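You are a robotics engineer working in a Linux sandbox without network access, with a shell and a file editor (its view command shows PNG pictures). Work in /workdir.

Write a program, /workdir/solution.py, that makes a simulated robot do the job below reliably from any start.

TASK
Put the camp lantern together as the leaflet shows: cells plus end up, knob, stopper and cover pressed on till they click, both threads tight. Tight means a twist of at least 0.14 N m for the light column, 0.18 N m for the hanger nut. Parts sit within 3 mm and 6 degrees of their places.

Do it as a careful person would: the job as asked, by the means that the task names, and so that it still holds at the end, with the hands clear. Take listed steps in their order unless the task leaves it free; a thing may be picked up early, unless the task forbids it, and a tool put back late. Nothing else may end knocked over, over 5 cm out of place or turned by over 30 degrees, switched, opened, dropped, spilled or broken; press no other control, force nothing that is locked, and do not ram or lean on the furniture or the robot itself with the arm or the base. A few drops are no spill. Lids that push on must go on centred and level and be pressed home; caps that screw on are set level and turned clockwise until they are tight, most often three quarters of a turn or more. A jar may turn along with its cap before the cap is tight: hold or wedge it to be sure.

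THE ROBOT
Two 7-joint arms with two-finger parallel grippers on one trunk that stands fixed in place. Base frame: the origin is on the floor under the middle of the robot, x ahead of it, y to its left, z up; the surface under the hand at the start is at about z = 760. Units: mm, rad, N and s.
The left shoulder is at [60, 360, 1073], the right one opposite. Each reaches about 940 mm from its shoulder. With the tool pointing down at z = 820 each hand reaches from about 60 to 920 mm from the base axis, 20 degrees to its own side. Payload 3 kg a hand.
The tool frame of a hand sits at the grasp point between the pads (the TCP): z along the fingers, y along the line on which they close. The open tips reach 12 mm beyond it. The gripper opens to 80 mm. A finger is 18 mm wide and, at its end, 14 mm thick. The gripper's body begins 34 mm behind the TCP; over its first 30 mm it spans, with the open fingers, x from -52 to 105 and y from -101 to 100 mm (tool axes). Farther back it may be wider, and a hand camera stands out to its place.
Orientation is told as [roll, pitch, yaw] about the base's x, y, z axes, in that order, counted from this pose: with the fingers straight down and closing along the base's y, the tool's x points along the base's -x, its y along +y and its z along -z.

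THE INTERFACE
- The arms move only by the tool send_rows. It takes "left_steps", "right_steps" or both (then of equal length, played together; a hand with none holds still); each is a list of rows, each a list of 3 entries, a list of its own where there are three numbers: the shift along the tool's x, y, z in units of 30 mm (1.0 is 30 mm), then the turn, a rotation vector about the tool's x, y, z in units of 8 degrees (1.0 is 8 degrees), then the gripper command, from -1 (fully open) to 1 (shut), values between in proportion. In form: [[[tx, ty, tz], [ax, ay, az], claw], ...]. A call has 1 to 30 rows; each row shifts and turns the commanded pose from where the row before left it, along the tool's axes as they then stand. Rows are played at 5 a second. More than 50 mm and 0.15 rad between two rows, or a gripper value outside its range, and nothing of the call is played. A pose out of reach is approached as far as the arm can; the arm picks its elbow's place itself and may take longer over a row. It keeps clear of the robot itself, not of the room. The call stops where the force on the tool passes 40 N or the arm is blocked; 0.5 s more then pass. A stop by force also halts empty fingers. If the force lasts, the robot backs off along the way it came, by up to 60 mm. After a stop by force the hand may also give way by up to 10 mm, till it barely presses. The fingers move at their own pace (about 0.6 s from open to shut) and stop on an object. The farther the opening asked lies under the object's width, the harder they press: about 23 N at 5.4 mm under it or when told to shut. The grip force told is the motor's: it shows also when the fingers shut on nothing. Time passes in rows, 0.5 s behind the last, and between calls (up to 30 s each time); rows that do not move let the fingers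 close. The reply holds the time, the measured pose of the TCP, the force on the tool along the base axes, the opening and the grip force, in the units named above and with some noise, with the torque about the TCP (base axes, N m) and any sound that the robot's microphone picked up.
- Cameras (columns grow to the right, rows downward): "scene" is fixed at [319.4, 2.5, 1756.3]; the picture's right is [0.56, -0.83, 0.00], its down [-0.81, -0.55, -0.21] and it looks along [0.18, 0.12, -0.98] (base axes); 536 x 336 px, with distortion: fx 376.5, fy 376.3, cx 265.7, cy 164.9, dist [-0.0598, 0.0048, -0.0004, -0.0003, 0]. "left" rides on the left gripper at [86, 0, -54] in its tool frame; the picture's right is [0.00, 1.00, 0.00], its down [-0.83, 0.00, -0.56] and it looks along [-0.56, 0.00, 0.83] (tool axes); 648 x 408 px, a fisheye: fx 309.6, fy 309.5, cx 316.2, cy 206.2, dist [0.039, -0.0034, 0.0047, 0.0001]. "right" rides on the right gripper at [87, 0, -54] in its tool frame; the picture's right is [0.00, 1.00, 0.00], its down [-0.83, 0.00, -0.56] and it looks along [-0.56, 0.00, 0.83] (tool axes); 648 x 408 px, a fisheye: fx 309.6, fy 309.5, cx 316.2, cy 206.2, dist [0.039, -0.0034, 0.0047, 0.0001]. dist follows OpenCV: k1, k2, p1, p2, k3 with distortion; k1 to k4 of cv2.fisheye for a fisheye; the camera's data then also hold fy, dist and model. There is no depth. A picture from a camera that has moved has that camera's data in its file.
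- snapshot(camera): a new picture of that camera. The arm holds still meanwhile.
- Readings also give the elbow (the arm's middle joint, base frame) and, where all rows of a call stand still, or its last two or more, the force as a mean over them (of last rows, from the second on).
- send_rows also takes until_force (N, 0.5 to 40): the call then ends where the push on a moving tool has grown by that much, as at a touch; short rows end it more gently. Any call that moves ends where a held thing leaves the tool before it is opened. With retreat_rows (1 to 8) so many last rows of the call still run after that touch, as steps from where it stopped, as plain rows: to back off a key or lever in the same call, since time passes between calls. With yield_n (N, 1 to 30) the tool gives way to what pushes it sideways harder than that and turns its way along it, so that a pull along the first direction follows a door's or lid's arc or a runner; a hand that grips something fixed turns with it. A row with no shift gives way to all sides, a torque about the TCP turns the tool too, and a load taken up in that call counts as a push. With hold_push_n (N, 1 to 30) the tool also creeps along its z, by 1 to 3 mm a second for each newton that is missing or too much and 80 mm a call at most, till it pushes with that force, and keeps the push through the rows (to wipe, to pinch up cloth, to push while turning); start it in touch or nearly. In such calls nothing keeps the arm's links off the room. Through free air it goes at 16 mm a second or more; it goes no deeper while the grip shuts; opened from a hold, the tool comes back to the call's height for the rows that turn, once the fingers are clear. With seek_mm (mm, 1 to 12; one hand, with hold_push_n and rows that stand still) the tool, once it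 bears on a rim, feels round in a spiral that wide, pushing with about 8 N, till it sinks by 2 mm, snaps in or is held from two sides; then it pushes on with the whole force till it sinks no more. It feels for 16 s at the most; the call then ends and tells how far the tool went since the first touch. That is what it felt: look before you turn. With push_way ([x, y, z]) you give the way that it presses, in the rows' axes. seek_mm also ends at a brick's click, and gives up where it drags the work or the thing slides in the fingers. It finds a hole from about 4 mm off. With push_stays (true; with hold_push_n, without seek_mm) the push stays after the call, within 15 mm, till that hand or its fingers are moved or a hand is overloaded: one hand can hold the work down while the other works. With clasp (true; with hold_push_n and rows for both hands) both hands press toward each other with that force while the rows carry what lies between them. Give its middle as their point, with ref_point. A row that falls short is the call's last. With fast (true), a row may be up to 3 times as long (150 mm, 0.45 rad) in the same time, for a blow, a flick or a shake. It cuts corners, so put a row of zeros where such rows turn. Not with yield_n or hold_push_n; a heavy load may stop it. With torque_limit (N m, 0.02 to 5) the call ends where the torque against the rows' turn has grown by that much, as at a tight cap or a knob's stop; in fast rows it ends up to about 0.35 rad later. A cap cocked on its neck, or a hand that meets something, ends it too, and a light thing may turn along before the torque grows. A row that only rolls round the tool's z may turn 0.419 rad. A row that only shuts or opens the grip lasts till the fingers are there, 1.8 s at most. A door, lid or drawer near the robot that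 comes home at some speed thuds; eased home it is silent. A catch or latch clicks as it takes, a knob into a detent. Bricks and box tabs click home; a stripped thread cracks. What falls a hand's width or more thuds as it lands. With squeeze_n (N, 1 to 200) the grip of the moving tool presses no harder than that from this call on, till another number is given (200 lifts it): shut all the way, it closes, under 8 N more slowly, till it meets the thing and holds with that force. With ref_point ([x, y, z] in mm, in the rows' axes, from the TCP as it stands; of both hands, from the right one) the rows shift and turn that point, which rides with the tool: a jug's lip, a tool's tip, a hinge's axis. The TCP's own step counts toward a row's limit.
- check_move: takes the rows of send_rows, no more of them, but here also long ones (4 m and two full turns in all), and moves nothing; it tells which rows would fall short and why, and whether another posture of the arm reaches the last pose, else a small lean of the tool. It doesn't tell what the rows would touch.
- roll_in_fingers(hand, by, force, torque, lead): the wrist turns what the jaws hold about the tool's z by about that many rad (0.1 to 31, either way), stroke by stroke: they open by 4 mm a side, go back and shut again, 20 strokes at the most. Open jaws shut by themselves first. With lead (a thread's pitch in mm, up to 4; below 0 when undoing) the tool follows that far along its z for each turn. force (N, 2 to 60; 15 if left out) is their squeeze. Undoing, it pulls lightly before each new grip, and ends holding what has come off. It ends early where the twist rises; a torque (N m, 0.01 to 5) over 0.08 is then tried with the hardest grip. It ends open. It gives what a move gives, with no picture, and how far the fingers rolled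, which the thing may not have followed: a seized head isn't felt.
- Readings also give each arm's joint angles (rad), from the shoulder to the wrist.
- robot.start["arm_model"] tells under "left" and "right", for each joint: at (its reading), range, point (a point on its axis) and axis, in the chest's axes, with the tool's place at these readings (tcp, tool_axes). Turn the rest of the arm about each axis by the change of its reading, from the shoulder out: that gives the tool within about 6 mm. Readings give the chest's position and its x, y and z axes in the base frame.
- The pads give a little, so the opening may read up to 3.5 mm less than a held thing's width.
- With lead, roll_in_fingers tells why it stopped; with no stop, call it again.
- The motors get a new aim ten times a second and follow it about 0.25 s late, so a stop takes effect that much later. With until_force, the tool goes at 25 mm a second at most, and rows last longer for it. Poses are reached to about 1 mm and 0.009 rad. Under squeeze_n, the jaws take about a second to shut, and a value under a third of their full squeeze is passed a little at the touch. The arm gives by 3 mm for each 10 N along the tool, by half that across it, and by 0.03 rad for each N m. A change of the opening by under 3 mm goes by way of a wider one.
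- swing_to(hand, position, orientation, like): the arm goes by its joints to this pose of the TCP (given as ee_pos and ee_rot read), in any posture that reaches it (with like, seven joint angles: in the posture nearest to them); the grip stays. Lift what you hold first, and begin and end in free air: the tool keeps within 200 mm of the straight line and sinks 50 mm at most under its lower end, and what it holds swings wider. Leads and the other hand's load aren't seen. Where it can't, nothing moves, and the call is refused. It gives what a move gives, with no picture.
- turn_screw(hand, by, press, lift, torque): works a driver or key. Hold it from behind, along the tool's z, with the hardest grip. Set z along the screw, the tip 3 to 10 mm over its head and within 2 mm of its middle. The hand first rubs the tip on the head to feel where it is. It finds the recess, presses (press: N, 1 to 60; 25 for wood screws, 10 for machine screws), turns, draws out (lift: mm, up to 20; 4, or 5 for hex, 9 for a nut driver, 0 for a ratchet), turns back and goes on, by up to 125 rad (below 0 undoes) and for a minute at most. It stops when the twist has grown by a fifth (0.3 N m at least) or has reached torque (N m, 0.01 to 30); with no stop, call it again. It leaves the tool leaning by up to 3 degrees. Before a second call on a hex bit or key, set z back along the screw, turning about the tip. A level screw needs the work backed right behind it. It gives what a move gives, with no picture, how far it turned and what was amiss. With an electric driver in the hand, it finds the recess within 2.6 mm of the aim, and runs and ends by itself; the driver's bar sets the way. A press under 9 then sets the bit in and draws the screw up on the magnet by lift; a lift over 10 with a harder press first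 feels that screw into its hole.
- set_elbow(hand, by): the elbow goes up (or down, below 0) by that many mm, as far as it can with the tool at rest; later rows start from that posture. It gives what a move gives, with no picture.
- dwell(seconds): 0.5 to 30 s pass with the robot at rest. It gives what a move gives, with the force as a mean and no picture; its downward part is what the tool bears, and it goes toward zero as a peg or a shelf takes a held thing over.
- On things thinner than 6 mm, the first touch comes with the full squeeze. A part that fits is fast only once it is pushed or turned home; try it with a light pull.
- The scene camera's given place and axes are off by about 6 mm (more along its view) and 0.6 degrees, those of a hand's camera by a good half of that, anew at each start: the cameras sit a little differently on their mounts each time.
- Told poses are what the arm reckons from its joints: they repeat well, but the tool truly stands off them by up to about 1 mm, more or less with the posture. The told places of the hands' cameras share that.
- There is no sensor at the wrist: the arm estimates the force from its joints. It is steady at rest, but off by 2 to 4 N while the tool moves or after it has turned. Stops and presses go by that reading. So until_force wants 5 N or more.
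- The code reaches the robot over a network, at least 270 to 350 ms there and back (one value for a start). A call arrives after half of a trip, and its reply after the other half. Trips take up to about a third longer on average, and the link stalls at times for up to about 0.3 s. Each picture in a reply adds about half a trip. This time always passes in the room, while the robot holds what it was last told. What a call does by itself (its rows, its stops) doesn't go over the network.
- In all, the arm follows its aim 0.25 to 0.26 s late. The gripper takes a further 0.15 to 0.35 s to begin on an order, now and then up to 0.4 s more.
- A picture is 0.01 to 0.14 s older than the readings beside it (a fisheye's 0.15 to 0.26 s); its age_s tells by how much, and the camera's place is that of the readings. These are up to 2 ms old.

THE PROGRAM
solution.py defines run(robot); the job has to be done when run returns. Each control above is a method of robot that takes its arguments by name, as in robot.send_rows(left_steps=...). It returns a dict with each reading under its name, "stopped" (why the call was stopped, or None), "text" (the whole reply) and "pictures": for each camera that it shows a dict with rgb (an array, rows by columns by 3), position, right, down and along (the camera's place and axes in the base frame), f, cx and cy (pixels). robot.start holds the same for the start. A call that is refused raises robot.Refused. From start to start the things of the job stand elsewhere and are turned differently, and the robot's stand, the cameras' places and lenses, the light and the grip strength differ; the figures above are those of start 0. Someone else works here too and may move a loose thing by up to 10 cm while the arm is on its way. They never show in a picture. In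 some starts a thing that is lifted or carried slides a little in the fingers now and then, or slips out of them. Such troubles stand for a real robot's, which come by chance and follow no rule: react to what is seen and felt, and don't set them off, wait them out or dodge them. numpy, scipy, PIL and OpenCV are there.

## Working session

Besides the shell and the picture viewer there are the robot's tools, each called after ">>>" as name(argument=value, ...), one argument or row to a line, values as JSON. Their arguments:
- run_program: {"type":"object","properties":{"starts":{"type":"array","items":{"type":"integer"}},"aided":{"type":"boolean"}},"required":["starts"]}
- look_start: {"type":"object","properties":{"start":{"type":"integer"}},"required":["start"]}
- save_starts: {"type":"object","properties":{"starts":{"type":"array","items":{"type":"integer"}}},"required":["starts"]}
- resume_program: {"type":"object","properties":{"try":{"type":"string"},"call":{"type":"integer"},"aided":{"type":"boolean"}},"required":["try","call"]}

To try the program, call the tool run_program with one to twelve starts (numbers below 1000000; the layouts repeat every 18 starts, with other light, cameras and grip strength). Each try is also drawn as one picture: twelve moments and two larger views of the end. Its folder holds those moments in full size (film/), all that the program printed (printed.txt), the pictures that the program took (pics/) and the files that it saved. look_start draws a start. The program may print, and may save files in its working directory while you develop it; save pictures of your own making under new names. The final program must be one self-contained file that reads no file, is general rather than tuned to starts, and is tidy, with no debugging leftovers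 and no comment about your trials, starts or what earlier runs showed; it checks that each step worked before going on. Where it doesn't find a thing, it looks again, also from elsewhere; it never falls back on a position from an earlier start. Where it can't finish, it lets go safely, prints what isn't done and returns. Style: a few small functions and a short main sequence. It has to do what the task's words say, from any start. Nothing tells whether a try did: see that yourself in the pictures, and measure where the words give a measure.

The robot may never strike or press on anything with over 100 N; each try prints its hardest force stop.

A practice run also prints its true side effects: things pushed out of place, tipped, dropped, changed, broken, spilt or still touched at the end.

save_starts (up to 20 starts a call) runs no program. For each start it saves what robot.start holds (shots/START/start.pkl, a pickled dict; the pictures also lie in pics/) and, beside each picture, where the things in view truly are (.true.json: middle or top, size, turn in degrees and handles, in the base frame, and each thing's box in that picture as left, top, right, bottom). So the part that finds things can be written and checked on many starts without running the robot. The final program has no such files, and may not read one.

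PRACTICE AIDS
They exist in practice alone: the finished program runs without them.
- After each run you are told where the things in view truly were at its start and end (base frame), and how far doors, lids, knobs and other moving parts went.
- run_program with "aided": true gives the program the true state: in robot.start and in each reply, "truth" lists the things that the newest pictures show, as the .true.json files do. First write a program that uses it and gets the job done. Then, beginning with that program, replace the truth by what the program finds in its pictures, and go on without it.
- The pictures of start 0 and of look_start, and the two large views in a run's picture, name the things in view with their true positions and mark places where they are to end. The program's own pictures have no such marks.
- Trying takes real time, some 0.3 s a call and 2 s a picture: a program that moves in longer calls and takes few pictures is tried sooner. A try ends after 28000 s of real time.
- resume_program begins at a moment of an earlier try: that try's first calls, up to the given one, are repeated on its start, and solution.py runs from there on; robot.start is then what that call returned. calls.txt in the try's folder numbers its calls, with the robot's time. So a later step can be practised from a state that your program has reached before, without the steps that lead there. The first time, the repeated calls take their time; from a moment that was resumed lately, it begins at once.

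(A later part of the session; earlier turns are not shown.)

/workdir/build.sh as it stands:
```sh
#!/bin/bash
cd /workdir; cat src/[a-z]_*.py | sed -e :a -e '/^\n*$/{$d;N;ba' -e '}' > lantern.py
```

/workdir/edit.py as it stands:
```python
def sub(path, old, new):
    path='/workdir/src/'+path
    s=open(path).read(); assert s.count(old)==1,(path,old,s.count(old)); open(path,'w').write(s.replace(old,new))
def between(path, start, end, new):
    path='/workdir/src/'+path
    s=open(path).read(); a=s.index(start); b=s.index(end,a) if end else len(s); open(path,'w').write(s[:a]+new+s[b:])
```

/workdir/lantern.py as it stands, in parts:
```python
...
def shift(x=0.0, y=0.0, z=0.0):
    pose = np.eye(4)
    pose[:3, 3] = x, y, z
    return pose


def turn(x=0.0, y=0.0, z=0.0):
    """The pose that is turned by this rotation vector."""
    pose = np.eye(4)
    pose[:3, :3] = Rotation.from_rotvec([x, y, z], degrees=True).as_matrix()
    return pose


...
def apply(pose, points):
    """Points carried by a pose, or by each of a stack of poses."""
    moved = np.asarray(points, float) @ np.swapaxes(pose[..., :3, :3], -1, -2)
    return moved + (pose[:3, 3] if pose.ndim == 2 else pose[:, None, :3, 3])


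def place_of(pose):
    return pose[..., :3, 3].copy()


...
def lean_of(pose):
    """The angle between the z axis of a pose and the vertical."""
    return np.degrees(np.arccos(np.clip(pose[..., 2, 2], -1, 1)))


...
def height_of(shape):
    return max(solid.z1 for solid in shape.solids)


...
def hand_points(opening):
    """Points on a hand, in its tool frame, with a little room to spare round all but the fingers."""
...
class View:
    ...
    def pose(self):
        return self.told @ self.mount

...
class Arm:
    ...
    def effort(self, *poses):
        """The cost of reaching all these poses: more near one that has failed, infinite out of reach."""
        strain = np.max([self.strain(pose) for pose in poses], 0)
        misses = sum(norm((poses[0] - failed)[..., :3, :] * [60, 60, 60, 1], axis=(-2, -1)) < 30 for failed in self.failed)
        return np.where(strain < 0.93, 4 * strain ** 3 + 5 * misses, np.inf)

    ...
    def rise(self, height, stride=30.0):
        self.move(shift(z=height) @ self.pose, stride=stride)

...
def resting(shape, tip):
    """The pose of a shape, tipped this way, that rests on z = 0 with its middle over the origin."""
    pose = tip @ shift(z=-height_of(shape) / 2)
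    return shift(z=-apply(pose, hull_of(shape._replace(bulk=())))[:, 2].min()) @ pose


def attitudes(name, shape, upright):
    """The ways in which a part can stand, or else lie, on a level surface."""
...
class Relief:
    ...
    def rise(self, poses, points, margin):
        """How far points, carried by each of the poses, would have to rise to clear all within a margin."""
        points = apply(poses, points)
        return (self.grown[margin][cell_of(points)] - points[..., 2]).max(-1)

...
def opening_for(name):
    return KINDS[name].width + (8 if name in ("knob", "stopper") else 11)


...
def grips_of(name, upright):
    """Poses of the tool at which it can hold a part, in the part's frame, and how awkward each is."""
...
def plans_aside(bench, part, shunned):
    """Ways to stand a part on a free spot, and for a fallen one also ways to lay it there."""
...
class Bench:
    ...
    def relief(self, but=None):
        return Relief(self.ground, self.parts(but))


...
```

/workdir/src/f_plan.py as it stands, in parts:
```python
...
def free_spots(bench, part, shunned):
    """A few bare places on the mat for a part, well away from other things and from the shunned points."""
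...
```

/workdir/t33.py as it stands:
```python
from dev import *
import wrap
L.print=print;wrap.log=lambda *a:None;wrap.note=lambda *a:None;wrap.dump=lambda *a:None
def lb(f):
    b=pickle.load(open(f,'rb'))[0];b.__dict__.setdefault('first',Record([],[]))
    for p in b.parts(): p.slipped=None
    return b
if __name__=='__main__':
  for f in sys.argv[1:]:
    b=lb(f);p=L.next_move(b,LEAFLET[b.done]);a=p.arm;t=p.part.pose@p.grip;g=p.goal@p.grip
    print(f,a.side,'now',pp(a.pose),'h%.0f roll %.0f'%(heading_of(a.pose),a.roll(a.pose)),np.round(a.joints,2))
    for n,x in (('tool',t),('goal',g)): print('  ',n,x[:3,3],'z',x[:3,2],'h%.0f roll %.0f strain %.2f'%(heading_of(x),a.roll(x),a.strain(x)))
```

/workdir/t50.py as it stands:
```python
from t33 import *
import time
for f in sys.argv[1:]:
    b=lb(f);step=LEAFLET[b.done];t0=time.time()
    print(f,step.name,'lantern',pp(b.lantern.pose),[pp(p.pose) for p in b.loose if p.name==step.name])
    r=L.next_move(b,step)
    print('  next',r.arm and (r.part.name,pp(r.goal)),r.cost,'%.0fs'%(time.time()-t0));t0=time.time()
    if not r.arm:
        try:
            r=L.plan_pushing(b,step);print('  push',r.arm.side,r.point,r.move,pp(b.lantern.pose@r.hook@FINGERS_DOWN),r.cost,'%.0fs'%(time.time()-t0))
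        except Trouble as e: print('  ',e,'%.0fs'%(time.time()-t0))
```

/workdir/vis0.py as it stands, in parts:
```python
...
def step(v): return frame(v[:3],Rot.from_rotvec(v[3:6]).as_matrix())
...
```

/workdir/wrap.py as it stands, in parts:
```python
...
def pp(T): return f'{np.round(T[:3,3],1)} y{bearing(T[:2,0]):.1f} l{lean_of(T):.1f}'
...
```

View /workdir/v/t51.png

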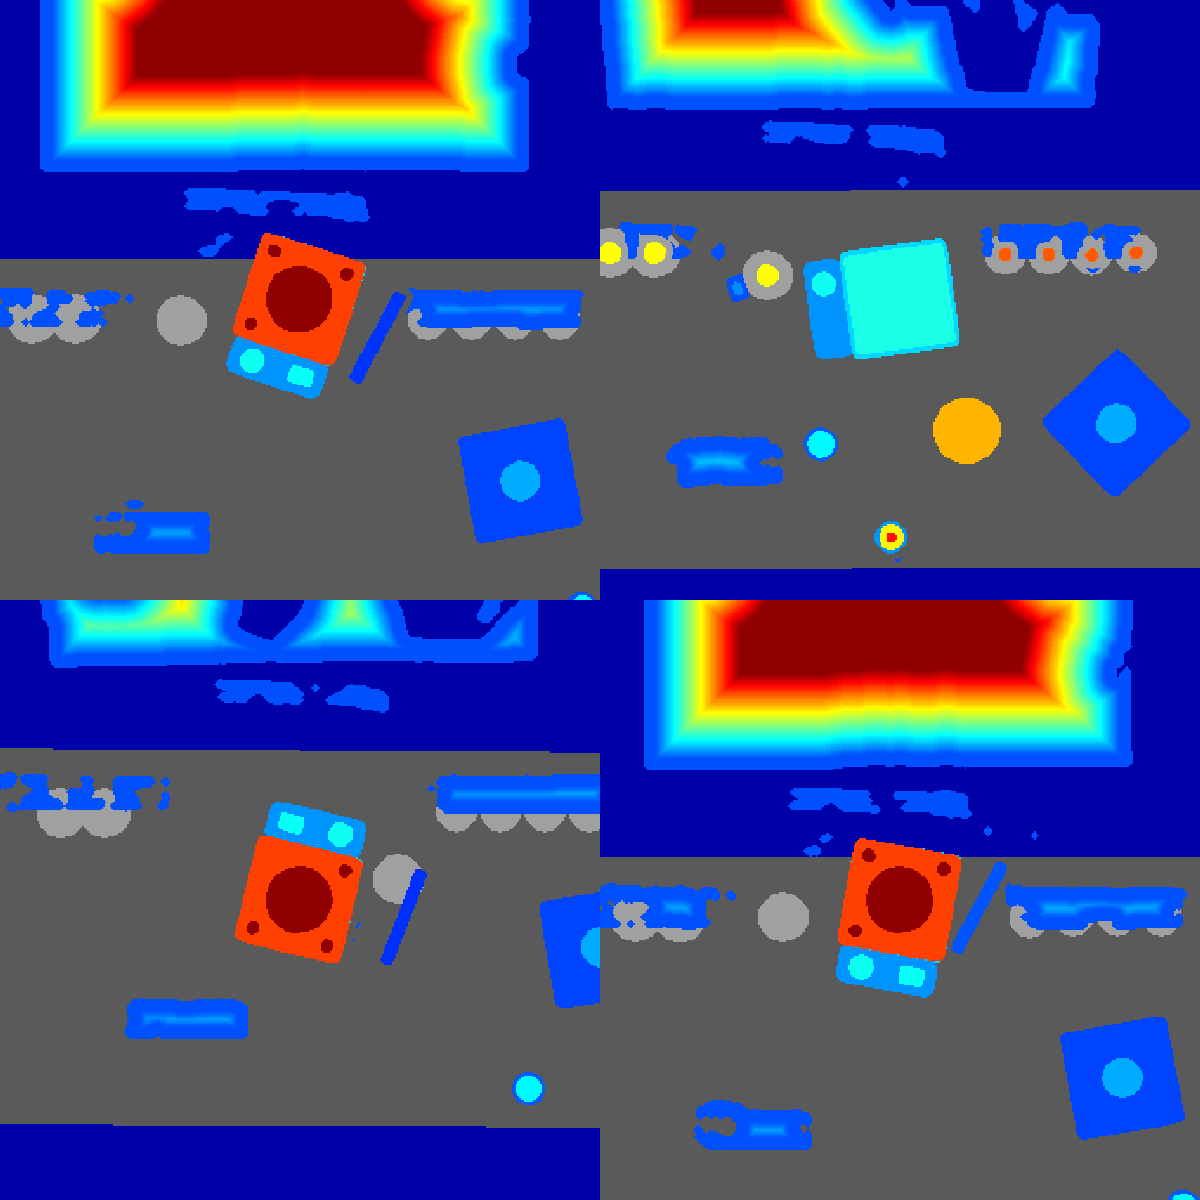

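```bash
cd /workdir; for f in runs/0{4,5}*/log.txt; do awk -v f=$f '/FORCED DROP/{forced=1} /has left the fingers/{ if(!forced) print f, $0; forced=0}' $f; done; ls -d runs/0{4,5}*/ | wc -l; for f in runs/0{4,5}*/printed.txt; do grep -H "left the fingers" $f; done | wc -l; ls -d runs/0{4,5}*/ | sed 's/runs.//' | tr '\n' ' '
```

```text
runs/052_start54/log.txt [175 347s] Trouble: the cell has left the fingers.
runs/052_start54/log.txt [329 630s] Trouble: the column has left the fingers.
runs/052_start55/log.txt [356 647s] Trouble: the globe has left the fingers.
runs/052_start74/log.txt [452 794s] Trouble: the globe has left the fingers.
runs/052_start74/log.txt [556 997s] Trouble: the rod has left the fingers.
runs/052_start74/log.txt [717 1359s] Trouble: the roof has left the fingers.
runs/055_start86/log.txt [590 1134s] Trouble: the roof has left the fingers.
runs/055_start88/log.txt [307 638s] Trouble: the cell has left the fingers.
runs/055_start88/log.txt [397 840s] Trouble: the cell has left the fingers.
runs/055_start93/log.txt [342 686s] Trouble: the cover has left the fingers.
runs/056_start100/log.txt [376 692s] Trouble: the column has left the fingers.
runs/056_start104/log.txt [636 1159s] Trouble: the roof has left the fingers.
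65
42
040_start53/ 041_start53/ 042_start53/ 043_start53/ 044_start43/ 045_start38/ 046_start38/ 047_start41/ 047_start42/ 047_start48/ 047_start56/ 048_start53/ 049_start53/ 050_start41/ 050_start48/ 051_start53/ 052_start54/ 052_start55/ 052_start57/ 052_start58/ 052_start59/ 052_start61/ 052_start62/ 052_start63/ 052_start64/ 052_start65/ 052_start66/ 052_start74/ 053_start54/ 054_start67/ 054_start68/ 054_start69/ 054_start70/ 054_start71/ 054_start72/ 054_start73/ 054_start75/ 054_start76/ 054_start79/ 054_start80/ 054_start81/ 055_start102/ 055_start78/ 055_start85/ 055_start86/ 055_start87/ 055_start88/ 055_start89/ 055_start90/ 055_start93/ 055_start94/ 055_start97/ 055_start99/ 056_start100/ 056_start101/ 056_start103/ 056_start104/ 056_start105/ 056_start106/ 056_start110/ 056_start111/ 056_start113/ 056_start114/ 056_start115/ 056_start123/ awk: fatal: cannot open file `runs/04*/log.txt' for reading: No such file or directory
```

```bash
cd /workdir; cat > t52.py <<'E'
from t33 import *
b=lb(sys.argv[1]);step=LEAFLET[b.done]
s=[p for p in b.loose if p.name=='stopper'][0]
busy=[place_of(b.lantern.pose@step.seat),s.middle]
for p in b.loose:
    if norm((p.middle-s.middle)[:2])<160:
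        ps=L.plans_aside(b,p,[x for x in busy if norm(x-p.middle)>1])
        print(p.name,pp(p.pose),[(pp(q.goal),round(q.cost,1)) for q in ps])
        if ps and p is not s:
            old=p.pose;p.pose=ps[0].goal
            print('     then',[(pp(q.goal),round(q.cost,1)) for q in L.plans_aside(b,s,busy[:1])]);p.pose=old
keep=b.loose
b.loose=[s];print('alone',[(pp(q.goal),round(q.cost,1)) for q in L.plans_aside(b,s,busy[:1])])
grips,costs=grips_of(s.name,s.upright);tools=s.pose@grips;ok=abs(tools[:,2,1])<.3
for g,c,t in zip(grips[ok],costs[ok],tools[ok]):
    if lean_of(t@FINGERS_DOWN)<MOST_LEAN: print('tilt %.0f'%lean_of(g@FINGERS_DOWN),t[:3,3],t[:3,2].round(1),t[:3,0].round(1),'rise %.1f'%b.relief(but=s).rise(t,hand_points(opening_for(s.name)),2),[float('%.1f'%a.effort(t)) for a in b.arms])
E
python3 t52.py runs/056_start115/d0297_stock.pkl
```

```text
cell [621.5 221.5 766. ] yaw 2.1 lean 0.0 [('[393.8  -2.2 766. ] yaw 0.0 lean 0.0', np.float64(0.6))]
     then []
cell [641.  319.5 766. ] yaw -4.0 lean 0.0 [('[393.8  -2.2 766. ] yaw 0.0 lean 0.0', np.float64(0.6))]
     then []
cell [641.2 395.7 766. ] yaw 6.9 lean 0.0 [('[393.8  -2.2 766. ] yaw 0.0 lean 0.0', np.float64(0.6))]
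     then []
cell [641.2 357.5 766. ] yaw 2.0 lean 0.0 [('[393.8  -2.2 766. ] yaw 0.0 lean 0.0', np.float64(0.6))]
     then []
stopper [610.1 247.5 787.2] yaw 16.9 lean 179.0 []
nut [475.7 175.1 766. ] yaw 8.0 lean 0.0 [('[ 398.2 -146.2  766. ] yaw 0.0 lean 0.0', np.float64(1.2))]
     then []
alone []
tilt 135 [613.2 248.1 769.2] [-0.7 -0.2 -0.7] [ 0.7  0.2 -0.7] rise 39.2 [0.1, inf]
tilt 135 [611.2 244.4 769.2] [-0.2  0.7 -0.7] [ 0.2 -0.7 -0.7] rise 81.7 [inf, 2.1]
tilt 135 [607.4 246.4 769.1] [ 0.7  0.2 -0.7] [-0.7 -0.2 -0.7] rise 46.4 [0.0, 1.1]
tilt 135 [609.4 250.1 769.1] [ 0.2 -0.7 -0.7] [-0.2  0.7 -0.7] rise 47.6 [0.0, inf]
tilt 135 [617.  249.3 773.2] [-0.7 -0.2 -0.7] [ 0.7  0.2 -0.7] rise 35.1 [0.2, inf]
tilt 135 [612.3 240.6 773.3] [-0.2  0.7 -0.7] [ 0.2 -0.7 -0.7] rise 77.7 [inf, 1.9]
tilt 135 [603.6 245.3 773.1] [ 0.7  0.2 -0.7] [-0.7 -0.2 -0.7] rise 42.4 [0.0, 1.1]
tilt 135 [608.2 254.  773. ] [ 0.2 -0.7 -0.7] [-0.2  0.7 -0.7] rise 43.7 [0.0, inf]
tilt 135 [618.9 249.9 775.2] [-0.7 -0.2 -0.7] [ 0.7  0.2 -0.7] rise 33.1 [0.2, inf]
tilt 135 [612.9 238.7 775.3] [-0.2  0.7 -0.7] [ 0.2 -0.7 -0.7] rise 75.6 [inf, 1.8]
tilt 135 [601.6 244.7 775.1] [ 0.7  0.2 -0.7] [-0.7 -0.2 -0.7] rise 40.5 [0.0, 1.1]
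tilt 135 [607.6 255.9 775. ] [ 0.2 -0.7 -0.7] [-0.2  0.7 -0.7] rise 41.7 [0.0, inf]
tilt 135 [620.7 250.5 777.2] [-0.7 -0.2 -0.7] [ 0.7  0.2 -0.7] rise 31.1 [0.2, inf]
tilt 135 [613.4 236.8 777.3] [-0.2  0.7 -0.7] [ 0.2 -0.7 -0.7] rise 73.6 [inf, 1.7]
tilt 135 [599.7 244.1 777.1] [ 0.7  0.2 -0.7] [-0.7 -0.2 -0.7] rise 38.5 [0.0, 1.1]
tilt 135 [607.  257.9 777. ] [ 0.2 -0.7 -0.7] [-0.2  0.7 -0.7] rise 39.8 [0.0, inf]
tilt 135 [607.4 246.4 769.1] [ 0.7  0.2 -0.7] [0.7 0.2 0.7] rise 27.9 [0.1, 1.1]
tilt 135 [609.4 250.1 769.1] [ 0.2 -0.7 -0.7] [ 0.2 -0.7  0.7] rise 12.0 [inf, inf]
tilt 135 [613.2 248.1 769.2] [-0.7 -0.2 -0.7] [-0.7 -0.2  0.7] rise 12.2 [0.1, inf]
tilt 135 [611.2 244.4 769.2] [-0.2  0.7 -0.7] [-0.2  0.7  0.7] rise 42.8 [0.0, inf]
tilt 135 [603.6 245.3 773.1] [ 0.7  0.2 -0.7] [0.7 0.2 0.7] rise 23.9 [0.1, 1.1]
tilt 135 [608.2 254.  773. ] [ 0.2 -0.7 -0.7] [ 0.2 -0.7  0.7] rise 8.1 [inf, inf]
tilt 135 [617.  249.3 773.2] [-0.7 -0.2 -0.7] [-0.7 -0.2  0.7] rise 8.2 [0.2, inf]
tilt 135 [612.3 240.6 773.3] [-0.2  0.7 -0.7] [-0.2  0.7  0.7] rise 38.7 [0.0, inf]
tilt 135 [601.6 244.7 775.1] [ 0.7  0.2 -0.7] [0.7 0.2 0.7] rise 22.0 [0.1, 1.1]
tilt 135 [607.6 255.9 775. ] [ 0.2 -0.7 -0.7] [ 0.2 -0.7  0.7] rise 6.1 [inf, inf]
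tilt 135 [618.9 249.9 775.2] [-0.7 -0.2 -0.7] [-0.7 -0.2  0.7] rise 6.2 [0.2, inf]
tilt 135 [612.9 238.7 775.3] [-0.2  0.7 -0.7] [-0.2  0.7  0.7] rise 36.7 [0.0, inf]
tilt 135 [599.7 244.1 777.1] [ 0.7  0.2 -0.7] [0.7 0.2 0.7] rise 20.0 [0.1, 1.1]
tilt 135 [607.  257.9 777. ] [ 0.2 -0.7 -0.7] [ 0.2 -0.7  0.7] rise 14.5 [inf, inf]
tilt 135 [620.7 250.5 777.2] [-0.7 -0.2 -0.7] [-0.7 -0.2  0.7] rise 4.2 [0.2, inf]
tilt 135 [613.4 236.8 777.3] [-0.2  0.7 -0.7] [-0.2  0.7  0.7] rise 34.7 [0.0, inf]
tilt 150 [612.2 247.8 769.6] [-0.5 -0.2 -0.9] [ 0.8  0.2 -0.5] rise 11.8 [0.1, inf]
tilt 150 [610.9 245.4 769.6] [-0.1  0.5 -0.9] [ 0.3 -0.8 -0.5] rise 50.1 [inf, 2.7]
tilt 150 [608.4 246.7 769.6] [ 0.5  0.1 -0.9] [-0.8 -0.3 -0.5] rise 17.8 [0.0, 1.1]
tilt 150 [609.7 249.1 769.5] [ 0.2 -0.5 -0.9] [-0.2  0.8 -0.5] rise 16.2 [0.0, inf]
tilt 150 [615.9 249.1 776.5] [-0.5 -0.2 -0.9] [ 0.8  0.2 -0.5] rise 4.9 [0.1, inf]
tilt 150 [612.  241.6 776.6] [-0.1  0.5 -0.9] [ 0.3 -0.8 -0.5] rise 43.1 [inf, 2.5]
tilt 150 [604.5 245.6 776.5] [ 0.5  0.1 -0.9] [-0.8 -0.3 -0.5] rise 10.9 [0.0, 1.1]
tilt 150 [608.5 253.  776.4] [ 0.2 -0.5 -0.9] [-0.2  0.8 -0.5] rise 9.4 [0.0, inf]
tilt 150 [617.8 249.7 780. ] [-0.5 -0.2 -0.9] [ 0.8  0.2 -0.5] rise 1.4 [0.1, inf]
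tilt 150 [612.5 239.8 780.1] [-0.1  0.5 -0.9] [ 0.3 -0.8 -0.5] rise 39.6 [inf, 2.4]
tilt 150 [602.6 245.1 779.9] [ 0.5  0.1 -0.9] [-0.8 -0.3 -0.5] rise 7.4 [0.0, 1.1]
tilt 150 [607.9 255.  779.8] [ 0.2 -0.5 -0.9] [-0.2  0.8 -0.5] rise 12.6 [0.0, inf]
tilt 150 [608.4 246.7 769.6] [ 0.5  0.1 -0.9] [0.8 0.3 0.5] rise 17.8 [0.1, 1.1]
tilt 150 [609.7 249.1 769.5] [ 0.2 -0.5 -0.9] [ 0.2 -0.8  0.5] rise 11.6 [inf, inf]
tilt 150 [612.2 247.8 769.6] [-0.5 -0.2 -0.9] [-0.8 -0.2  0.5] rise 11.8 [0.0, inf]
tilt 150 [610.9 245.4 769.6] [-0.1  0.5 -0.9] [-0.3  0.8  0.5] rise 23.9 [0.0, inf]
tilt 150 [604.5 245.6 776.5] [ 0.5  0.1 -0.9] [0.8 0.3 0.5] rise 10.9 [0.1, 1.1]
tilt 150 [608.5 253.  776.4] [ 0.2 -0.5 -0.9] [ 0.2 -0.8  0.5] rise 4.8 [inf, inf]
tilt 150 [615.9 249.1 776.5] [-0.5 -0.2 -0.9] [-0.8 -0.2  0.5] rise 4.9 [0.0, inf]
tilt 150 [612.  241.6 776.6] [-0.1  0.5 -0.9] [-0.3  0.8  0.5] rise 16.9 [0.0, inf]
tilt 150 [602.6 245.1 779.9] [ 0.5  0.1 -0.9] [0.8 0.3 0.5] rise 7.4 [0.1, 1.1]
tilt 150 [607.9 255.  779.8] [ 0.2 -0.5 -0.9] [ 0.2 -0.8  0.5] rise 12.6 [inf, inf]
tilt 150 [617.8 249.7 780. ] [-0.5 -0.2 -0.9] [-0.8 -0.2  0.5] rise 1.4 [0.0, inf]
tilt 150 [612.5 239.8 780.1] [-0.1  0.5 -0.9] [-0.3  0.8  0.5] rise 13.4 [0.0, inf]
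tilt 180 [610.3 247.2 766.2] [ 0. -0. -1.] [1.  0.3 0. ] rise 12.3 [0.1, inf]
tilt 180 [610.3 247.2 766.2] [ 0. -0. -1.] [ 0.3 -1.   0. ] rise 25.8 [inf, inf]
tilt 180 [610.3 247.2 766.2] [ 0. -0. -1.] [-1.  -0.3 -0. ] rise 12.3 [0.0, inf]
tilt 180 [610.3 247.2 766.2] [ 0. -0. -1.] [-0.3  1.  -0. ] rise 25.8 [0.0, inf]
tilt 135 [613.1 248.2 776.2] [-0.7 -0.2 -0.7] [ 0.7  0.2 -0.7] rise 32.2 [0.1, inf]
tilt 135 [611.1 244.5 776.2] [-0.2  0.7 -0.7] [ 0.2 -0.7 -0.7] rise 74.7 [inf, 1.9]
tilt 135 [607.4 246.5 776.1] [ 0.7  0.2 -0.7] [-0.7 -0.2 -0.7] rise 39.4 [0.0, 1.1]
tilt 135 [609.4 250.2 776.1] [ 0.2 -0.7 -0.7] [-0.2  0.7 -0.7] rise 40.6 [0.0, inf]
tilt 135 [616.9 249.4 780.2] [-0.7 -0.2 -0.7] [ 0.7  0.2 -0.7] rise 28.1 [0.2, inf]
tilt 135 [612.2 240.7 780.3] [-0.2  0.7 -0.7] [ 0.2 -0.7 -0.7] rise 70.7 [inf, 1.8]
tilt 135 [603.5 245.4 780.1] [ 0.7  0.2 -0.7] [-0.7 -0.2 -0.7] rise 35.4 [0.0, 1.1]
tilt 135 [608.2 254.1 780. ] [ 0.2 -0.7 -0.7] [-0.2  0.7 -0.7] rise 36.7 [0.0, inf]
tilt 135 [618.8 250.  782.2] [-0.7 -0.2 -0.7] [ 0.7  0.2 -0.7] rise 26.1 [0.2, inf]
tilt 135 [612.8 238.8 782.3] [-0.2  0.7 -0.7] [ 0.2 -0.7 -0.7] rise 68.6 [inf, 1.7]
tilt 135 [601.6 244.8 782.1] [ 0.7  0.2 -0.7] [-0.7 -0.2 -0.7] rise 33.5 [0.0, 1.1]
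tilt 135 [607.6 256.  782. ] [ 0.2 -0.7 -0.7] [-0.2  0.7 -0.7] rise 34.7 [0.0, inf]
tilt 135 [620.7 250.6 784.2] [-0.7 -0.2 -0.7] [ 0.7  0.2 -0.7] rise 24.1 [0.2, inf]
tilt 135 [613.4 236.9 784.3] [-0.2  0.7 -0.7] [ 0.2 -0.7 -0.7] rise 66.6 [inf, 1.6]
tilt 135 [599.6 244.2 784.1] [ 0.7  0.2 -0.7] [-0.7 -0.2 -0.7] rise 31.5 [0.0, 1.1]
tilt 135 [607. 258. 784.] [ 0.2 -0.7 -0.7] [-0.2  0.7 -0.7] rise 32.8 [0.0, inf]
tilt 135 [607.4 246.5 776.1] [ 0.7  0.2 -0.7] [0.7 0.2 0.7] rise 20.9 [0.1, 1.1]
tilt 135 [609.4 250.2 776.1] [ 0.2 -0.7 -0.7] [ 0.2 -0.7  0.7] rise 5.0 [inf, inf]
tilt 135 [613.1 248.2 776.2] [-0.7 -0.2 -0.7] [-0.7 -0.2  0.7] rise 5.2 [0.1, inf]
tilt 135 [611.1 244.5 776.2] [-0.2  0.7 -0.7] [-0.2  0.7  0.7] rise 35.8 [0.0, inf]
tilt 135 [603.5 245.4 780.1] [ 0.7  0.2 -0.7] [0.7 0.2 0.7] rise 16.9 [0.1, 1.1]
tilt 135 [608.2 254.1 780. ] [ 0.2 -0.7 -0.7] [ 0.2 -0.7  0.7] rise 1.1 [inf, inf]
tilt 135 [616.9 249.4 780.2] [-0.7 -0.2 -0.7] [-0.7 -0.2  0.7] rise 1.2 [0.2, inf]
tilt 135 [612.2 240.7 780.3] [-0.2  0.7 -0.7] [-0.2  0.7  0.7] rise 31.7 [0.0, inf]
tilt 135 [601.6 244.8 782.1] [ 0.7  0.2 -0.7] [0.7 0.2 0.7] rise 15.0 [0.1, 1.1]
tilt 135 [607.6 256.  782. ] [ 0.2 -0.7 -0.7] [ 0.2 -0.7  0.7] rise -0.9 [inf, inf]
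tilt 135 [618.8 250.  782.2] [-0.7 -0.2 -0.7] [-0.7 -0.2  0.7] rise -0.8 [0.2, inf]
tilt 135 [612.8 238.8 782.3] [-0.2  0.7 -0.7] [-0.2  0.7  0.7] rise 29.7 [0.0, inf]
tilt 135 [599.6 244.2 784.1] [ 0.7  0.2 -0.7] [0.7 0.2 0.7] rise 13.0 [0.1, 1.1]
tilt 135 [607. 258. 784.] [ 0.2 -0.7 -0.7] [ 0.2 -0.7  0.7] rise 7.5 [inf, inf]
tilt 135 [620.7 250.6 784.2] [-0.7 -0.2 -0.7] [-0.7 -0.2  0.7] rise -2.8 [0.2, inf]
tilt 135 [613.4 236.9 784.3] [-0.2  0.7 -0.7] [-0.2  0.7  0.7] rise 27.7 [0.0, inf]
tilt 150 [612.1 247.9 776.6] [-0.5 -0.2 -0.9] [ 0.8  0.2 -0.5] rise 4.8 [0.1, inf]
tilt 150 [610.8 245.5 776.6] [-0.1  0.5 -0.9] [ 0.3 -0.8 -0.5] rise 43.1 [inf, 2.6]
tilt 150 [608.4 246.8 776.6] [ 0.5  0.1 -0.9] [-0.8 -0.3 -0.5] rise 10.8 [0.0, 1.1]
tilt 150 [609.7 249.2 776.5] [ 0.2 -0.5 -0.9] [-0.2  0.8 -0.5] rise 9.2 [0.0, inf]
tilt 150 [615.9 249.2 783.5] [-0.5 -0.2 -0.9] [ 0.8  0.2 -0.5] rise -2.1 [0.1, inf]
tilt 150 [611.9 241.7 783.6] [-0.1  0.5 -0.9] [ 0.3 -0.8 -0.5] rise 36.1 [inf, 2.4]
tilt 150 [604.5 245.7 783.5] [ 0.5  0.1 -0.9] [-0.8 -0.3 -0.5] rise 3.9 [0.0, 1.1]
tilt 150 [608.4 253.1 783.4] [ 0.2 -0.5 -0.9] [-0.2  0.8 -0.5] rise 2.4 [0.0, inf]
tilt 150 [617.8 249.8 787. ] [-0.5 -0.2 -0.9] [ 0.8  0.2 -0.5] rise -5.6 [0.1, inf]
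tilt 150 [612.4 239.9 787.1] [-0.1  0.5 -0.9] [ 0.3 -0.8 -0.5] rise 32.6 [inf, 2.3]
tilt 150 [602.5 245.2 786.9] [ 0.5  0.1 -0.9] [-0.8 -0.3 -0.5] rise 0.4 [0.0, 1.1]
tilt 150 [607.8 255.1 786.8] [ 0.2 -0.5 -0.9] [-0.2  0.8 -0.5] rise 5.6 [0.0, inf]
tilt 150 [608.4 246.8 776.6] [ 0.5  0.1 -0.9] [0.8 0.3 0.5] rise 10.8 [0.1, 1.1]
tilt 150 [609.7 249.2 776.5] [ 0.2 -0.5 -0.9] [ 0.2 -0.8  0.5] rise 4.6 [inf, inf]
tilt 150 [612.1 247.9 776.6] [-0.5 -0.2 -0.9] [-0.8 -0.2  0.5] rise 4.8 [0.0, inf]
tilt 150 [610.8 245.5 776.6] [-0.1  0.5 -0.9] [-0.3  0.8  0.5] rise 16.9 [0.0, inf]
tilt 150 [604.5 245.7 783.5] [ 0.5  0.1 -0.9] [0.8 0.3 0.5] rise 3.9 [0.1, 1.1]
tilt 150 [608.4 253.1 783.4] [ 0.2 -0.5 -0.9] [ 0.2 -0.8  0.5] rise -2.2 [inf, inf]
tilt 150 [615.9 249.2 783.5] [-0.5 -0.2 -0.9] [-0.8 -0.2  0.5] rise -2.1 [0.0, inf]
tilt 150 [611.9 241.7 783.6] [-0.1  0.5 -0.9] [-0.3  0.8  0.5] rise 9.9 [0.0, inf]
tilt 150 [602.5 245.2 786.9] [ 0.5  0.1 -0.9] [0.8 0.3 0.5] rise 0.4 [0.1, 1.1]
tilt 150 [607.8 255.1 786.8] [ 0.2 -0.5 -0.9] [ 0.2 -0.8  0.5] rise 5.6 [inf, inf]
tilt 150 [617.8 249.8 787. ] [-0.5 -0.2 -0.9] [-0.8 -0.2  0.5] rise -5.6 [0.0, inf]
tilt 150 [612.4 239.9 787.1] [-0.1  0.5 -0.9] [-0.3  0.8  0.5] rise 6.4 [0.0, inf]
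tilt 180 [610.3 247.3 773.2] [ 0. -0. -1.] [1.  0.3 0. ] rise 5.3 [0.1, inf]
tilt 180 [610.3 247.3 773.2] [ 0. -0. -1.] [ 0.3 -1.   0. ] rise 18.8 [inf, inf]
tilt 180 [610.3 247.3 773.2] [ 0. -0. -1.] [-1.  -0.3 -0. ] rise 5.3 [0.0, inf]
tilt 180 [610.3 247.3 773.2] [ 0. -0. -1.] [-0.3  1.  -0. ] rise 18.8 [0.0, inf]
```

```bash
cd /workdir; cat src/c_view.py; sed -n 60,140p src/e_scan.py; cat t45.py
```

```text
# ---------------------------------------------------------------- pictures and model fitting

class View:
    """A hand camera's picture. `mount` corrects the told pose of the camera; `screens` are
    pairs of solids and their pose, the things in the hand's own way."""

    def __init__(self, picture, mount, screens):
        self.rgb = picture["rgb"].astype(np.float32)
        axes = np.transpose([picture["right"], picture["down"], picture["along"]])
        self.told = shift(*picture["position"]) @ turn(*Rotation.from_matrix(axes).as_rotvec(degrees=True))
        self.focal, self.centre = np.array([picture["f"], picture["fy"]]), np.array([picture["cx"], picture["cy"]])
        self.lens = np.r_[picture["dist"][3::-1], 1.0]
        self.mount, self.screens = mount, screens

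    @property
    def pose(self):
        return self.told @ self.mount

    def pixels(self, local):
        """Where points given in the camera's own frame show."""
        radius = np.hypot(local[..., 0], local[..., 1]) + 1e-9
        angle = np.arctan2(radius, local[..., 2])
        return local[..., :2] * (angle * np.polyval(self.lens, angle ** 2) / radius)[..., None] * self.focal + self.centre

    def project(self, points):
        return self.pixels(apply(inv(self.pose), points))

    def inside(self, pixels, border=4):
        within = (pixels > border) & (pixels < np.array(self.rgb.shape[1::-1]) - border)
        return within.all(-1) & (norm((pixels - self.centre) / self.focal, axis=-1) < 1.05)

    def shows(self, points, screens=()):
        seen = self.inside(self.project(points))
        for solids, pose in (*self.screens, *screens):
            back = inv(pose)
            seen[seen] = ~screened(solids, apply(back, place_of(self.pose)), apply(back, points[seen]), 1.0)
        return seen


def sample(image, pixels):
    """An image's values at a 2-D array of pixel positions."""
    return cv2.remap(image, pixels.astype(np.float32), None, cv2.INTER_LINEAR, borderMode=cv2.BORDER_REPLICATE)


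# Edge points of a model, their pixels, the normals there and the edge strength along these.
Marks = namedtuple("Marks", "view points pixels normals offsets strength")
Fit = namedtuple("Fit", "pose support")
# A pose, the steps to search from it, and how much better a fit must be that is found so.
Leap = namedtuple("Leap", "start steps handicap", defaults=[0.07])


def mark_edges(view, shape, pose, reach, screens=()):
    """Read the picture across each visible edge of a shape, up to `reach` pixels to either side."""
    points, ways = edges(shape, apply(inv(pose), place_of(view.pose)))
    pixels = view.project(apply(pose, points))
    runs = view.project(apply(pose, points + 0.1 * ways)) - pixels
    seen = view.shows(apply(pose, points), screens) & (norm(runs, axis=1) > 0.02)
    points, pixels, runs = points[seen], pixels[seen], unit(runs[seen])
    normals = runs[:, ::-1] * [1, -1]
    offsets = np.arange(-np.ceil(reach) - 1, np.ceil(reach) + 1.1, 0.5)
    if not seen.any():
        return Marks(view, points, pixels, normals, offsets[1:-1], np.zeros((0, len(offsets) - 2)))
    lines = pixels[:, None] + normals[:, None] * offsets[:, None]
    colours = sum(sample(view.rgb, lines + side * runs[:, None]) for side in (-1, 0, 1)) / 3
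    slopes = ndimage.gaussian_filter1d(colours[:, 2:] - colours[:, :-2], 1.0, axis=1)
    return Marks(view, points, pixels, normals, offsets[1:-1], norm(slopes, axis=2))


def nearest_edges(marks, reach):
    """Offset and weight of the likeliest edge along each normal."""
    g = marks.strength
    peaks = (g[:, 1:-1] >= g[:, 2:]) & (g[:, 1:-1] > g[:, :-2])
    appeal = peaks * np.sqrt(g[:, 1:-1]) * np.exp(-0.5 * (marks.offsets[1:-1] / (0.7 * reach)) ** 2)
    rows, best = np.arange(len(g)), appeal.argmax(1) + 1
    before, top, after = g[rows, best - 1], g[rows, best], g[rows, best + 1]
    offset = marks.offsets[best] + np.clip(0.25 * (before - after) / np.minimum(before - 2 * top + after, -1e-6), -1, 1)
    return offset, peaks.any(1) * top ** 2 / (top ** 2 + 7.0 ** 2)


def drift(marks, pose, axes):
    """How far each mark moves along its normal for a small step of the shape in these axes."""
    steps = [axes @ nudge(0.05 * step) @ inv(axes) @ pose for step in np.eye(7, 6)]
    moved = marks.view.project(np.array([apply(step, marks.points) for step in steps]))
    return ((moved[:6] - moved[6]) * marks.normals).sum(-1).T / 0.05


def salience(marks):
    """How much the edge at each offset stands out from those near it."""
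    gain = marks.strength / (marks.strength + 12)
    return ndimage.maximum_filter1d(gain, 3, axis=1) - ndimage.uniform_filter1d(gain, 25, axis=1)


def evidence(shape, pose, views, screens=()):
    """How plainly the views show the shape at this pose: about 0 if it is not there, 0.2 or more if it is."""
    gains = [salience(mark_edges(view, shape, pose, 6, screens)) for view in views]
    gains = np.concatenate([gain[:, gain.shape[1] // 2] for gain in gains])
    return gains.sum() / (len(gains) + 20)


def search(shape, pose, views, axes, steps, screens=()):
    """Of the given small steps, take the one that lays the shape's edges best on those seen."""
    score = -1e-6 * norm(steps, axis=1)
    for view in views:
        moves = drift(mark_edges(view, shape, pose, 0, screens), pose, axes) @ steps.T
        if len(moves):
            marks = mark_edges(view, shape, pose, np.abs(moves).max() + 6, screens)
            score += np.take_along_axis(salience(marks), np.rint(2 * (moves - marks.offsets[0])).astype(int), 1).sum(0)
    return axes @ nudge(steps[score.argmax()]) @ inv(axes) @ pose


def grid(*spans, pitch=1.0):
    """All steps within these spans of the six degrees of freedom."""
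    return np.array(list(product(*(np.arange(-(s // pitch), s // pitch + 1) * pitch for s in spans))))


def support_of(weight, misfit):
    """The share of a model's edge points that lie on edges of the picture. A few points alone count for little."""
    return np.sum(weight * (np.abs(misfit) < 1.2)) / max(len(weight), 60)


def refine(shape, pose, views, axes, spread, screens=()):
    """Fit the pose to the edges nearby. `spread` tells, in `axes`, how far off it may be."""
    expected, stiffness = pose, np.diag(1 / np.square(spread, dtype=float))
    for reach in (4, 3, 2, 2):
        marks = [mark_edges(view, shape, pose, reach, screens) for view in views]
        slope = np.vstack([drift(m, pose, axes) for m in marks])
        offset, weight = np.hstack([nearest_edges(m, reach) for m in marks])
        away, step = step_of(inv(axes) @ pose @ inv(expected) @ axes), np.zeros(6)
        for _ in range(5):
            trust = 0.5 * weight / (1 + ((offset - slope @ step) / (0.3 * reach)) ** 2)
            step = np.linalg.solve(slope.T * trust @ slope + stiffness, slope.T * trust @ offset - stiffness @ away)
        pose = axes @ nudge(step) @ inv(axes) @ pose
    return Fit(pose, support_of(weight, offset - slope @ step))


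def refit(shape, pose, views, axes, spread, screens, *leaps):
    """Refine a pose, unless a leap leads to a clearly better fit."""
    starts = [pose] + [search(shape, leap.start, views, axes, leap.steps, screens) for leap in leaps]
    fits = [refine(shape, start, views, axes, spread, screens) for start in starts]
    return fits[np.argmax(np.subtract([fit.support for fit in fits], [0] + [leap.handicap for leap in leaps]))]


def fit_mount(shape, pose, views):
    """Adjust the mount that these views of one thing share, along with the thing's pose."""
    mount, stiffness = views[0].mount, np.diag(1 / np.square([4, 4, 8, 0.5, 0.5, 0.5] + [1e3] * 6))
    alone = [search(shape, pose, [view], pose, grid(9, 9, 15, 0, 0, 3, pitch=1.5)) for view in views]
    alone = [refine(shape, own, [view], own, [5, 5, 5, 3, 3, 3]).pose for view, own in zip(views, alone)]
    for reach in (2, 4, 3, 2, 2):
        marks = [mark_edges(view, shape, own, reach) for view, own in zip(views, alone)]
        slope = np.vstack([np.c_[-drift(m, pose, m.view.pose), drift(m, pose, pose)] for m in marks])
        offset, weight = np.hstack([nearest_edges(m, reach) for m in marks])
        offset += np.hstack([((m.pixels - m.view.project(apply(pose, m.points))) * m.normals).sum(1) for m in marks])
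        away, step = np.r_[step_of(mount), np.zeros(6)], np.zeros(12)
        for slack in (30, 10, 3, 1, 0.5, 0.3, 0.3):
            trust = 0.2 * weight / (1 + ((offset - slope @ step) / (slack * reach)) ** 2)
            step = np.linalg.solve(slope.T * trust @ slope + stiffness, slope.T * trust @ offset - stiffness @ away)
        mount[:] = mount @ nudge(step[:6])
        pose = pose @ nudge(step[6:])
        alone = [pose] * len(views)
    return Fit(pose, support_of(weight, offset - slope @ step))


def screens_of(parts):
    return [(part.shape.solids, part.pose) for part in parts]


def heights_of(parts):
    """The top of the parts over each cell."""
    heights = np.zeros(CELLS, np.float32)
    for corners in sorted((apply(p.pose, hull(s)) for p in parts for s in p.shape.solids + p.shape.bulk),
                          key=lambda corners: corners[:, 2].max()):
        cv2.fillConvexPoly(heights, cv2.convexHull(np.transpose(cell_of(corners)[::-1]).copy()), corners[:, 2].max())
    return heights


def resting(shape, tip):
    """The pose of a shape, tipped this way, that rests on z = 0 with its middle over the origin."""
    pose = tip @ shift(z=-height_of(shape) / 2)
    return shift(z=-apply(pose, hull_of(shape._replace(bulk=())))[:, 2].min()) @ pose


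def attitudes(name, shape, upright):
    """The ways in which a part can stand, or else lie, on a level surface."""
    period = KINDS[name].period
    if upright:
        tips, spins = [np.eye(4)], np.arange(0, period, 15 if period == 15 else 5)
    else:
        tips, spins = [turn(y=90)] + [turn(x=90), turn(x=180)] * (period > 15), np.arange(0, 360, 10)
    tips = [resting(shape, tip) for tip in tips]
    return [turn(z=spin) @ tip for tip in tips for spin in spins if abs(tip[2, 2]) < 0.5 or spin < period]


def locate(part, views, screens, span):
    """Move a part's pose to where the views show it, within about a span of where it was thought to be."""
    shape, pose, top = part.shape, part.pose, height_of(part.shape)
    leans = grid(0, 0, 0, 14, 14, 0, pitch=2)

    def axes(height):
        return shift(*apply(pose, height * UP))
    pose = search(shape, pose, views, axes(top / 2), grid(span, span, 6, 0, 0, 3, pitch=1.5), screens)
    if part.name != "base":
        pose = search(shape, pose, views, axes(top if lean_of(pose) < 45 else top / 2), leans, screens)
        pose = search(shape, pose, views, axes(top / 2), grid(3, 3, 3, 0, 0, 4), screens)
    return refine(shape, pose, views, axes(top / 2), [4, 4, 4, 4, 4, 4], screens).pose


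def straightened(shape, pose):
    """A lean too small to come from standing on the mat's edge is taken for none: the part stands on mat or table.
    Of a round part that does lean, the y axis is taken to be level."""
    if np.tan(np.radians(min(lean_of(pose), 45))) > 0.75 * (MAT - TABLE) / max(2 * solid.a for solid in shape.solids):
        return pose @ turn(z=bearing(-pose[2, :2]) * all(solid.a == solid.r for solid in shape.solids))
    half = height_of(shape) / 2 * UP
    x, y, z = apply(pose, half) - half
    return shift(x, y, next((level for level in (MAT, TABLE) if abs(level - z) < 3), z)) @ turn(z=bearing(pose[:2, 0]))


def likeness(tones, colour):
    """How like a colour these tones (logarithms of colours) are, from 0 to 1. Gloss may make them paler."""
    wanted = np.log(colour, dtype=np.float32)
    grey, hue = unit(np.ones(3, np.float32)), wanted - wanted.mean()
    light, tint, stray = np.array([grey, unit(hue), np.cross(grey, unit(hue))]) @ tones.T
    tint -= tint.clip(0.6 * norm(hue), 1.4 * norm(hue))
    return np.exp(-(tint ** 2 + stray ** 2) / 0.06 - (light - grey @ wanted) ** 2 / 1.5)


def cast(view, points):
    """The cells of the mat before which points stand in a view, as columns and rows."""
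    eye = place_of(view.pose)
    return np.transpose(cell_of(eye + (points - eye) * (eye[2] - MAT) / np.maximum(eye[2] - points[:, 2:], 20))[::-1]).copy()


def covered(view, screens):
    """Which cells of the mat are hidden from a view."""
    mask = np.zeros(CELLS, np.uint8)
    for solids, pose in screens:
        for solid in solids:
            cv2.fillConvexPoly(mask, cv2.convexHull(cast(view, apply(pose, hull(solid)))), 1)
    return grown(mask, 1.5) > 0


def sharpness(colours):
from t33 import *
import glob
ims=[]
for a_ in sys.argv[1:]:
    b,p,vs=pickle.load(open(glob.glob('runs/'+a_+'_measure*')[0],'rb'));sc=screens_of(b.parts(but=p))
    spot=shift(355.6,-163,760)
    q=refine(p.shape,search(p.shape,spot,vs,spot,grid(4,4,0,0,0,0),sc),vs,spot,[3,3,.25,.02,.02,3],sc).pose
    r,there=L.outlined(b,p,vs,sc)
    print(a_,pp(p.pose),'aside',distance_from(b.mat)[cell_of(p.middle)]);
    for n,T in (('flat',q),('fit',r)): print('   ',n,pp(T),'%.2f'%evidence(p.shape,T,vs,sc),['%.2f'%evidence(p.shape,T,[v],sc) for v in vs],there)
    ims+=[overlay(v,[(p.shape,q)],zoom=4,size=90,gamma=.6) for v in vs]
rows=[np.hstack((ims+[np.zeros_like(ims[0])]*3)[k:k+4]) for k in range(0,len(ims),4)]
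cv2.imwrite('v/h.png',np.vstack(rows))
```

```bash
cd /workdir; python3 - <<'E'
from edit import *
between('f_plan.py','    tips = [np.eye(4)]\n','    spots = free_spots(bench, part, shunned)','''    tips = [np.eye(4)]
    if not part.upright and height_of(part.shape) < 30:
        tips += [turn(*lean) for lean in ((12, 0), (-12, 0), (0, 12), (0, -12))]
    groups = [[turn(z=spin) @ resting(part.shape, tip) for tip in tips for spin in range(0, 360, 45)]]
    if not part.upright:
        lying = [pose for pose in attitudes(part.name, part.shape, False)[::9] if lean_of(pose) < 135]
        groups += [[resting(part.shape, tip @ pose) for tip in tips[:5 if lean_of(part.pose) > 135 else 1]] for pose in lying]
''')
E
./build.sh; python3 t50.py runs/056_start115/d0297_stock.pkl; python3 t52.py runs/056_start115/d0297_stock.pkl | grep -v ^tilt
```

```text
runs/056_start115/d0297_stock.pkl stopper lantern [601.2 107.3 766. ] yaw -172.1 lean 0.0 ['[610.1 247.5 787.2] yaw 16.9 lean 179.0']
  next None 80 19s
   there is no way to fit the stopper 0s
cell [621.5 221.5 766. ] yaw 2.1 lean 0.0 [('[393.8  -2.2 766. ] yaw 0.0 lean 0.0', np.float64(0.6))]
     then []
cell [641.  319.5 766. ] yaw -4.0 lean 0.0 [('[393.8  -2.2 766. ] yaw 0.0 lean 0.0', np.float64(0.6))]
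     then []
cell [641.2 395.7 766. ] yaw 6.9 lean 0.0 [('[393.8  -2.2 766. ] yaw 0.0 lean 0.0', np.float64(0.6))]
     then []
cell [641.2 357.5 766. ] yaw 2.0 lean 0.0 [('[393.8  -2.2 766. ] yaw 0.0 lean 0.0', np.float64(0.6))]
     then []
stopper [610.1 247.5 787.2] yaw 16.9 lean 179.0 []
nut [475.7 175.1 766. ] yaw 8.0 lean 0.0 [('[ 398.2 -146.2  766. ] yaw 0.0 lean 0.0', np.float64(1.2))]
     then []
alone []
```

```bash
cd /workdir; cat > t53.py <<'E'
from t33 import *
b=lb(sys.argv[1]);step=LEAFLET[b.done]
s=[p for p in b.loose if p.name=='stopper'][0];b.loose=[s]
grips,costs=grips_of(s.name,s.upright);tools=s.pose@grips;op=opening_for(s.name);R=b.relief(but=s)
spot=shift(450,100,MAT)
for g,t in zip(grips,tools):
    if abs(t[2,1])<.3 and lean_of(t@FINGERS_DOWN)<50 and R.rise(t,hand_points(op),2)<1.5 and 100<lean_of(g@FINGERS_DOWN)<170:
        o=[]
        for tip in (turn(y=90),turn(x=90)):
          for extra in (0,12,20,30):
            c=[spot@resting(s.shape,turn(*(np.array(d)*extra))@tip@turn(z=z))@g for d in ((1,0),(-1,0),(0,1),(0,-1)) for z in (0,180)]
            k=min(c,key=lambda x:lean_of(x@FINGERS_DOWN));o.append('%d:%.0f/%.1f'%(extra,lean_of(k@FINGERS_DOWN),MAT-apply(k,hand_points(op))[:,2].min()))
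        print('tilt %.0f'%lean_of(g@FINGERS_DOWN),g[:3,3],'rise %.1f'%R.rise(t,hand_points(op),2),o)
E
python3 t53.py runs/056_start115/d0297_stock.pkl
```

```text
tilt 150 [8.  0.  7.2] rise 1.4 ['0:60/10.5', '12:48/-5.5', '20:40/-6.4', '30:30/-7.4', '0:90/98.0', '12:80/89.3', '20:73/81.3', '30:64/69.1']
tilt 150 [ 8.  -0.   7.2] rise 1.4 ['0:60/58.7', '12:48/34.3', '20:40/17.2', '30:30/-4.7', '0:90/98.0', '12:80/89.3', '20:73/81.3', '30:64/69.1']
tilt 135 [-0. -7.  7.] rise 1.1 ['0:90/95.1', '12:82/88.6', '20:76/82.1', '30:69/71.7', '0:45/34.8', '12:33/7.5', '20:25/-3.2', '30:15/-5.1']
tilt 135 [ 7. -0.  7.] rise 1.2 ['0:45/31.9', '12:33/4.6', '20:25/-5.9', '30:15/-7.7', '0:90/98.0', '12:82/91.1', '20:76/84.2', '30:69/73.4']
tilt 135 [-0. -9.  5.] rise -0.9 ['0:90/95.1', '12:82/88.2', '20:76/81.4', '30:69/70.7', '0:45/32.8', '12:33/5.1', '20:25/-5.7', '30:15/-7.9']
tilt 135 [ 9. -0.  5.] rise -0.8 ['0:45/29.9', '12:33/2.3', '20:25/-8.5', '30:15/-10.4', '0:90/98.0', '12:82/90.7', '20:76/83.5', '30:69/72.4']
tilt 135 [11. -0.  3.] rise -2.8 ['0:45/27.9', '12:33/-0.1', '20:25/-11.0', '30:15/-13.1', '0:90/98.0', '12:82/90.2', '20:76/82.9', '30:69/71.4']
tilt 150 [6.  0.  3.7] rise -2.1 ['0:60/12.5', '12:48/-4.3', '20:40/-5.7', '30:30/-7.4', '0:90/98.0', '12:80/88.6', '20:73/80.1', '30:64/67.3']
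tilt 150 [8.  0.  0.2] rise -5.6 ['0:60/10.5', '12:48/-6.9', '20:40/-8.8', '30:30/-10.9', '0:90/98.0', '12:80/87.8', '20:73/78.9', '30:64/65.6']
tilt 150 [-8.   0.   0.2] rise 0.4 ['0:60/10.5', '12:48/-6.9', '20:40/-8.8', '30:30/-10.9', '0:90/98.0', '12:80/87.8', '20:73/78.9', '30:64/65.6']
tilt 150 [-0.  -6.   3.7] rise -2.2 ['0:90/95.1', '12:80/85.7', '20:73/77.4', '30:64/64.8', '0:60/63.6', '12:48/38.4', '20:40/20.6', '30:30/-2.2']
tilt 150 [ 6.  -0.   3.7] rise -2.1 ['0:60/60.7', '12:48/35.6', '20:40/17.8', '30:30/-4.7', '0:90/98.0', '12:80/88.6', '20:73/80.1', '30:64/67.3']
tilt 150 [-8.   0.   0.2] rise 0.4 ['0:60/58.7', '12:48/32.9', '20:40/14.8', '30:30/-8.2', '0:90/98.0', '12:80/87.8', '20:73/78.9', '30:64/65.6']
tilt 150 [ 8.  -0.   0.2] rise -5.6 ['0:60/58.7', '12:48/32.9', '20:40/14.8', '30:30/-8.2', '0:90/98.0', '12:80/87.8', '20:73/78.9', '30:64/65.6']
```

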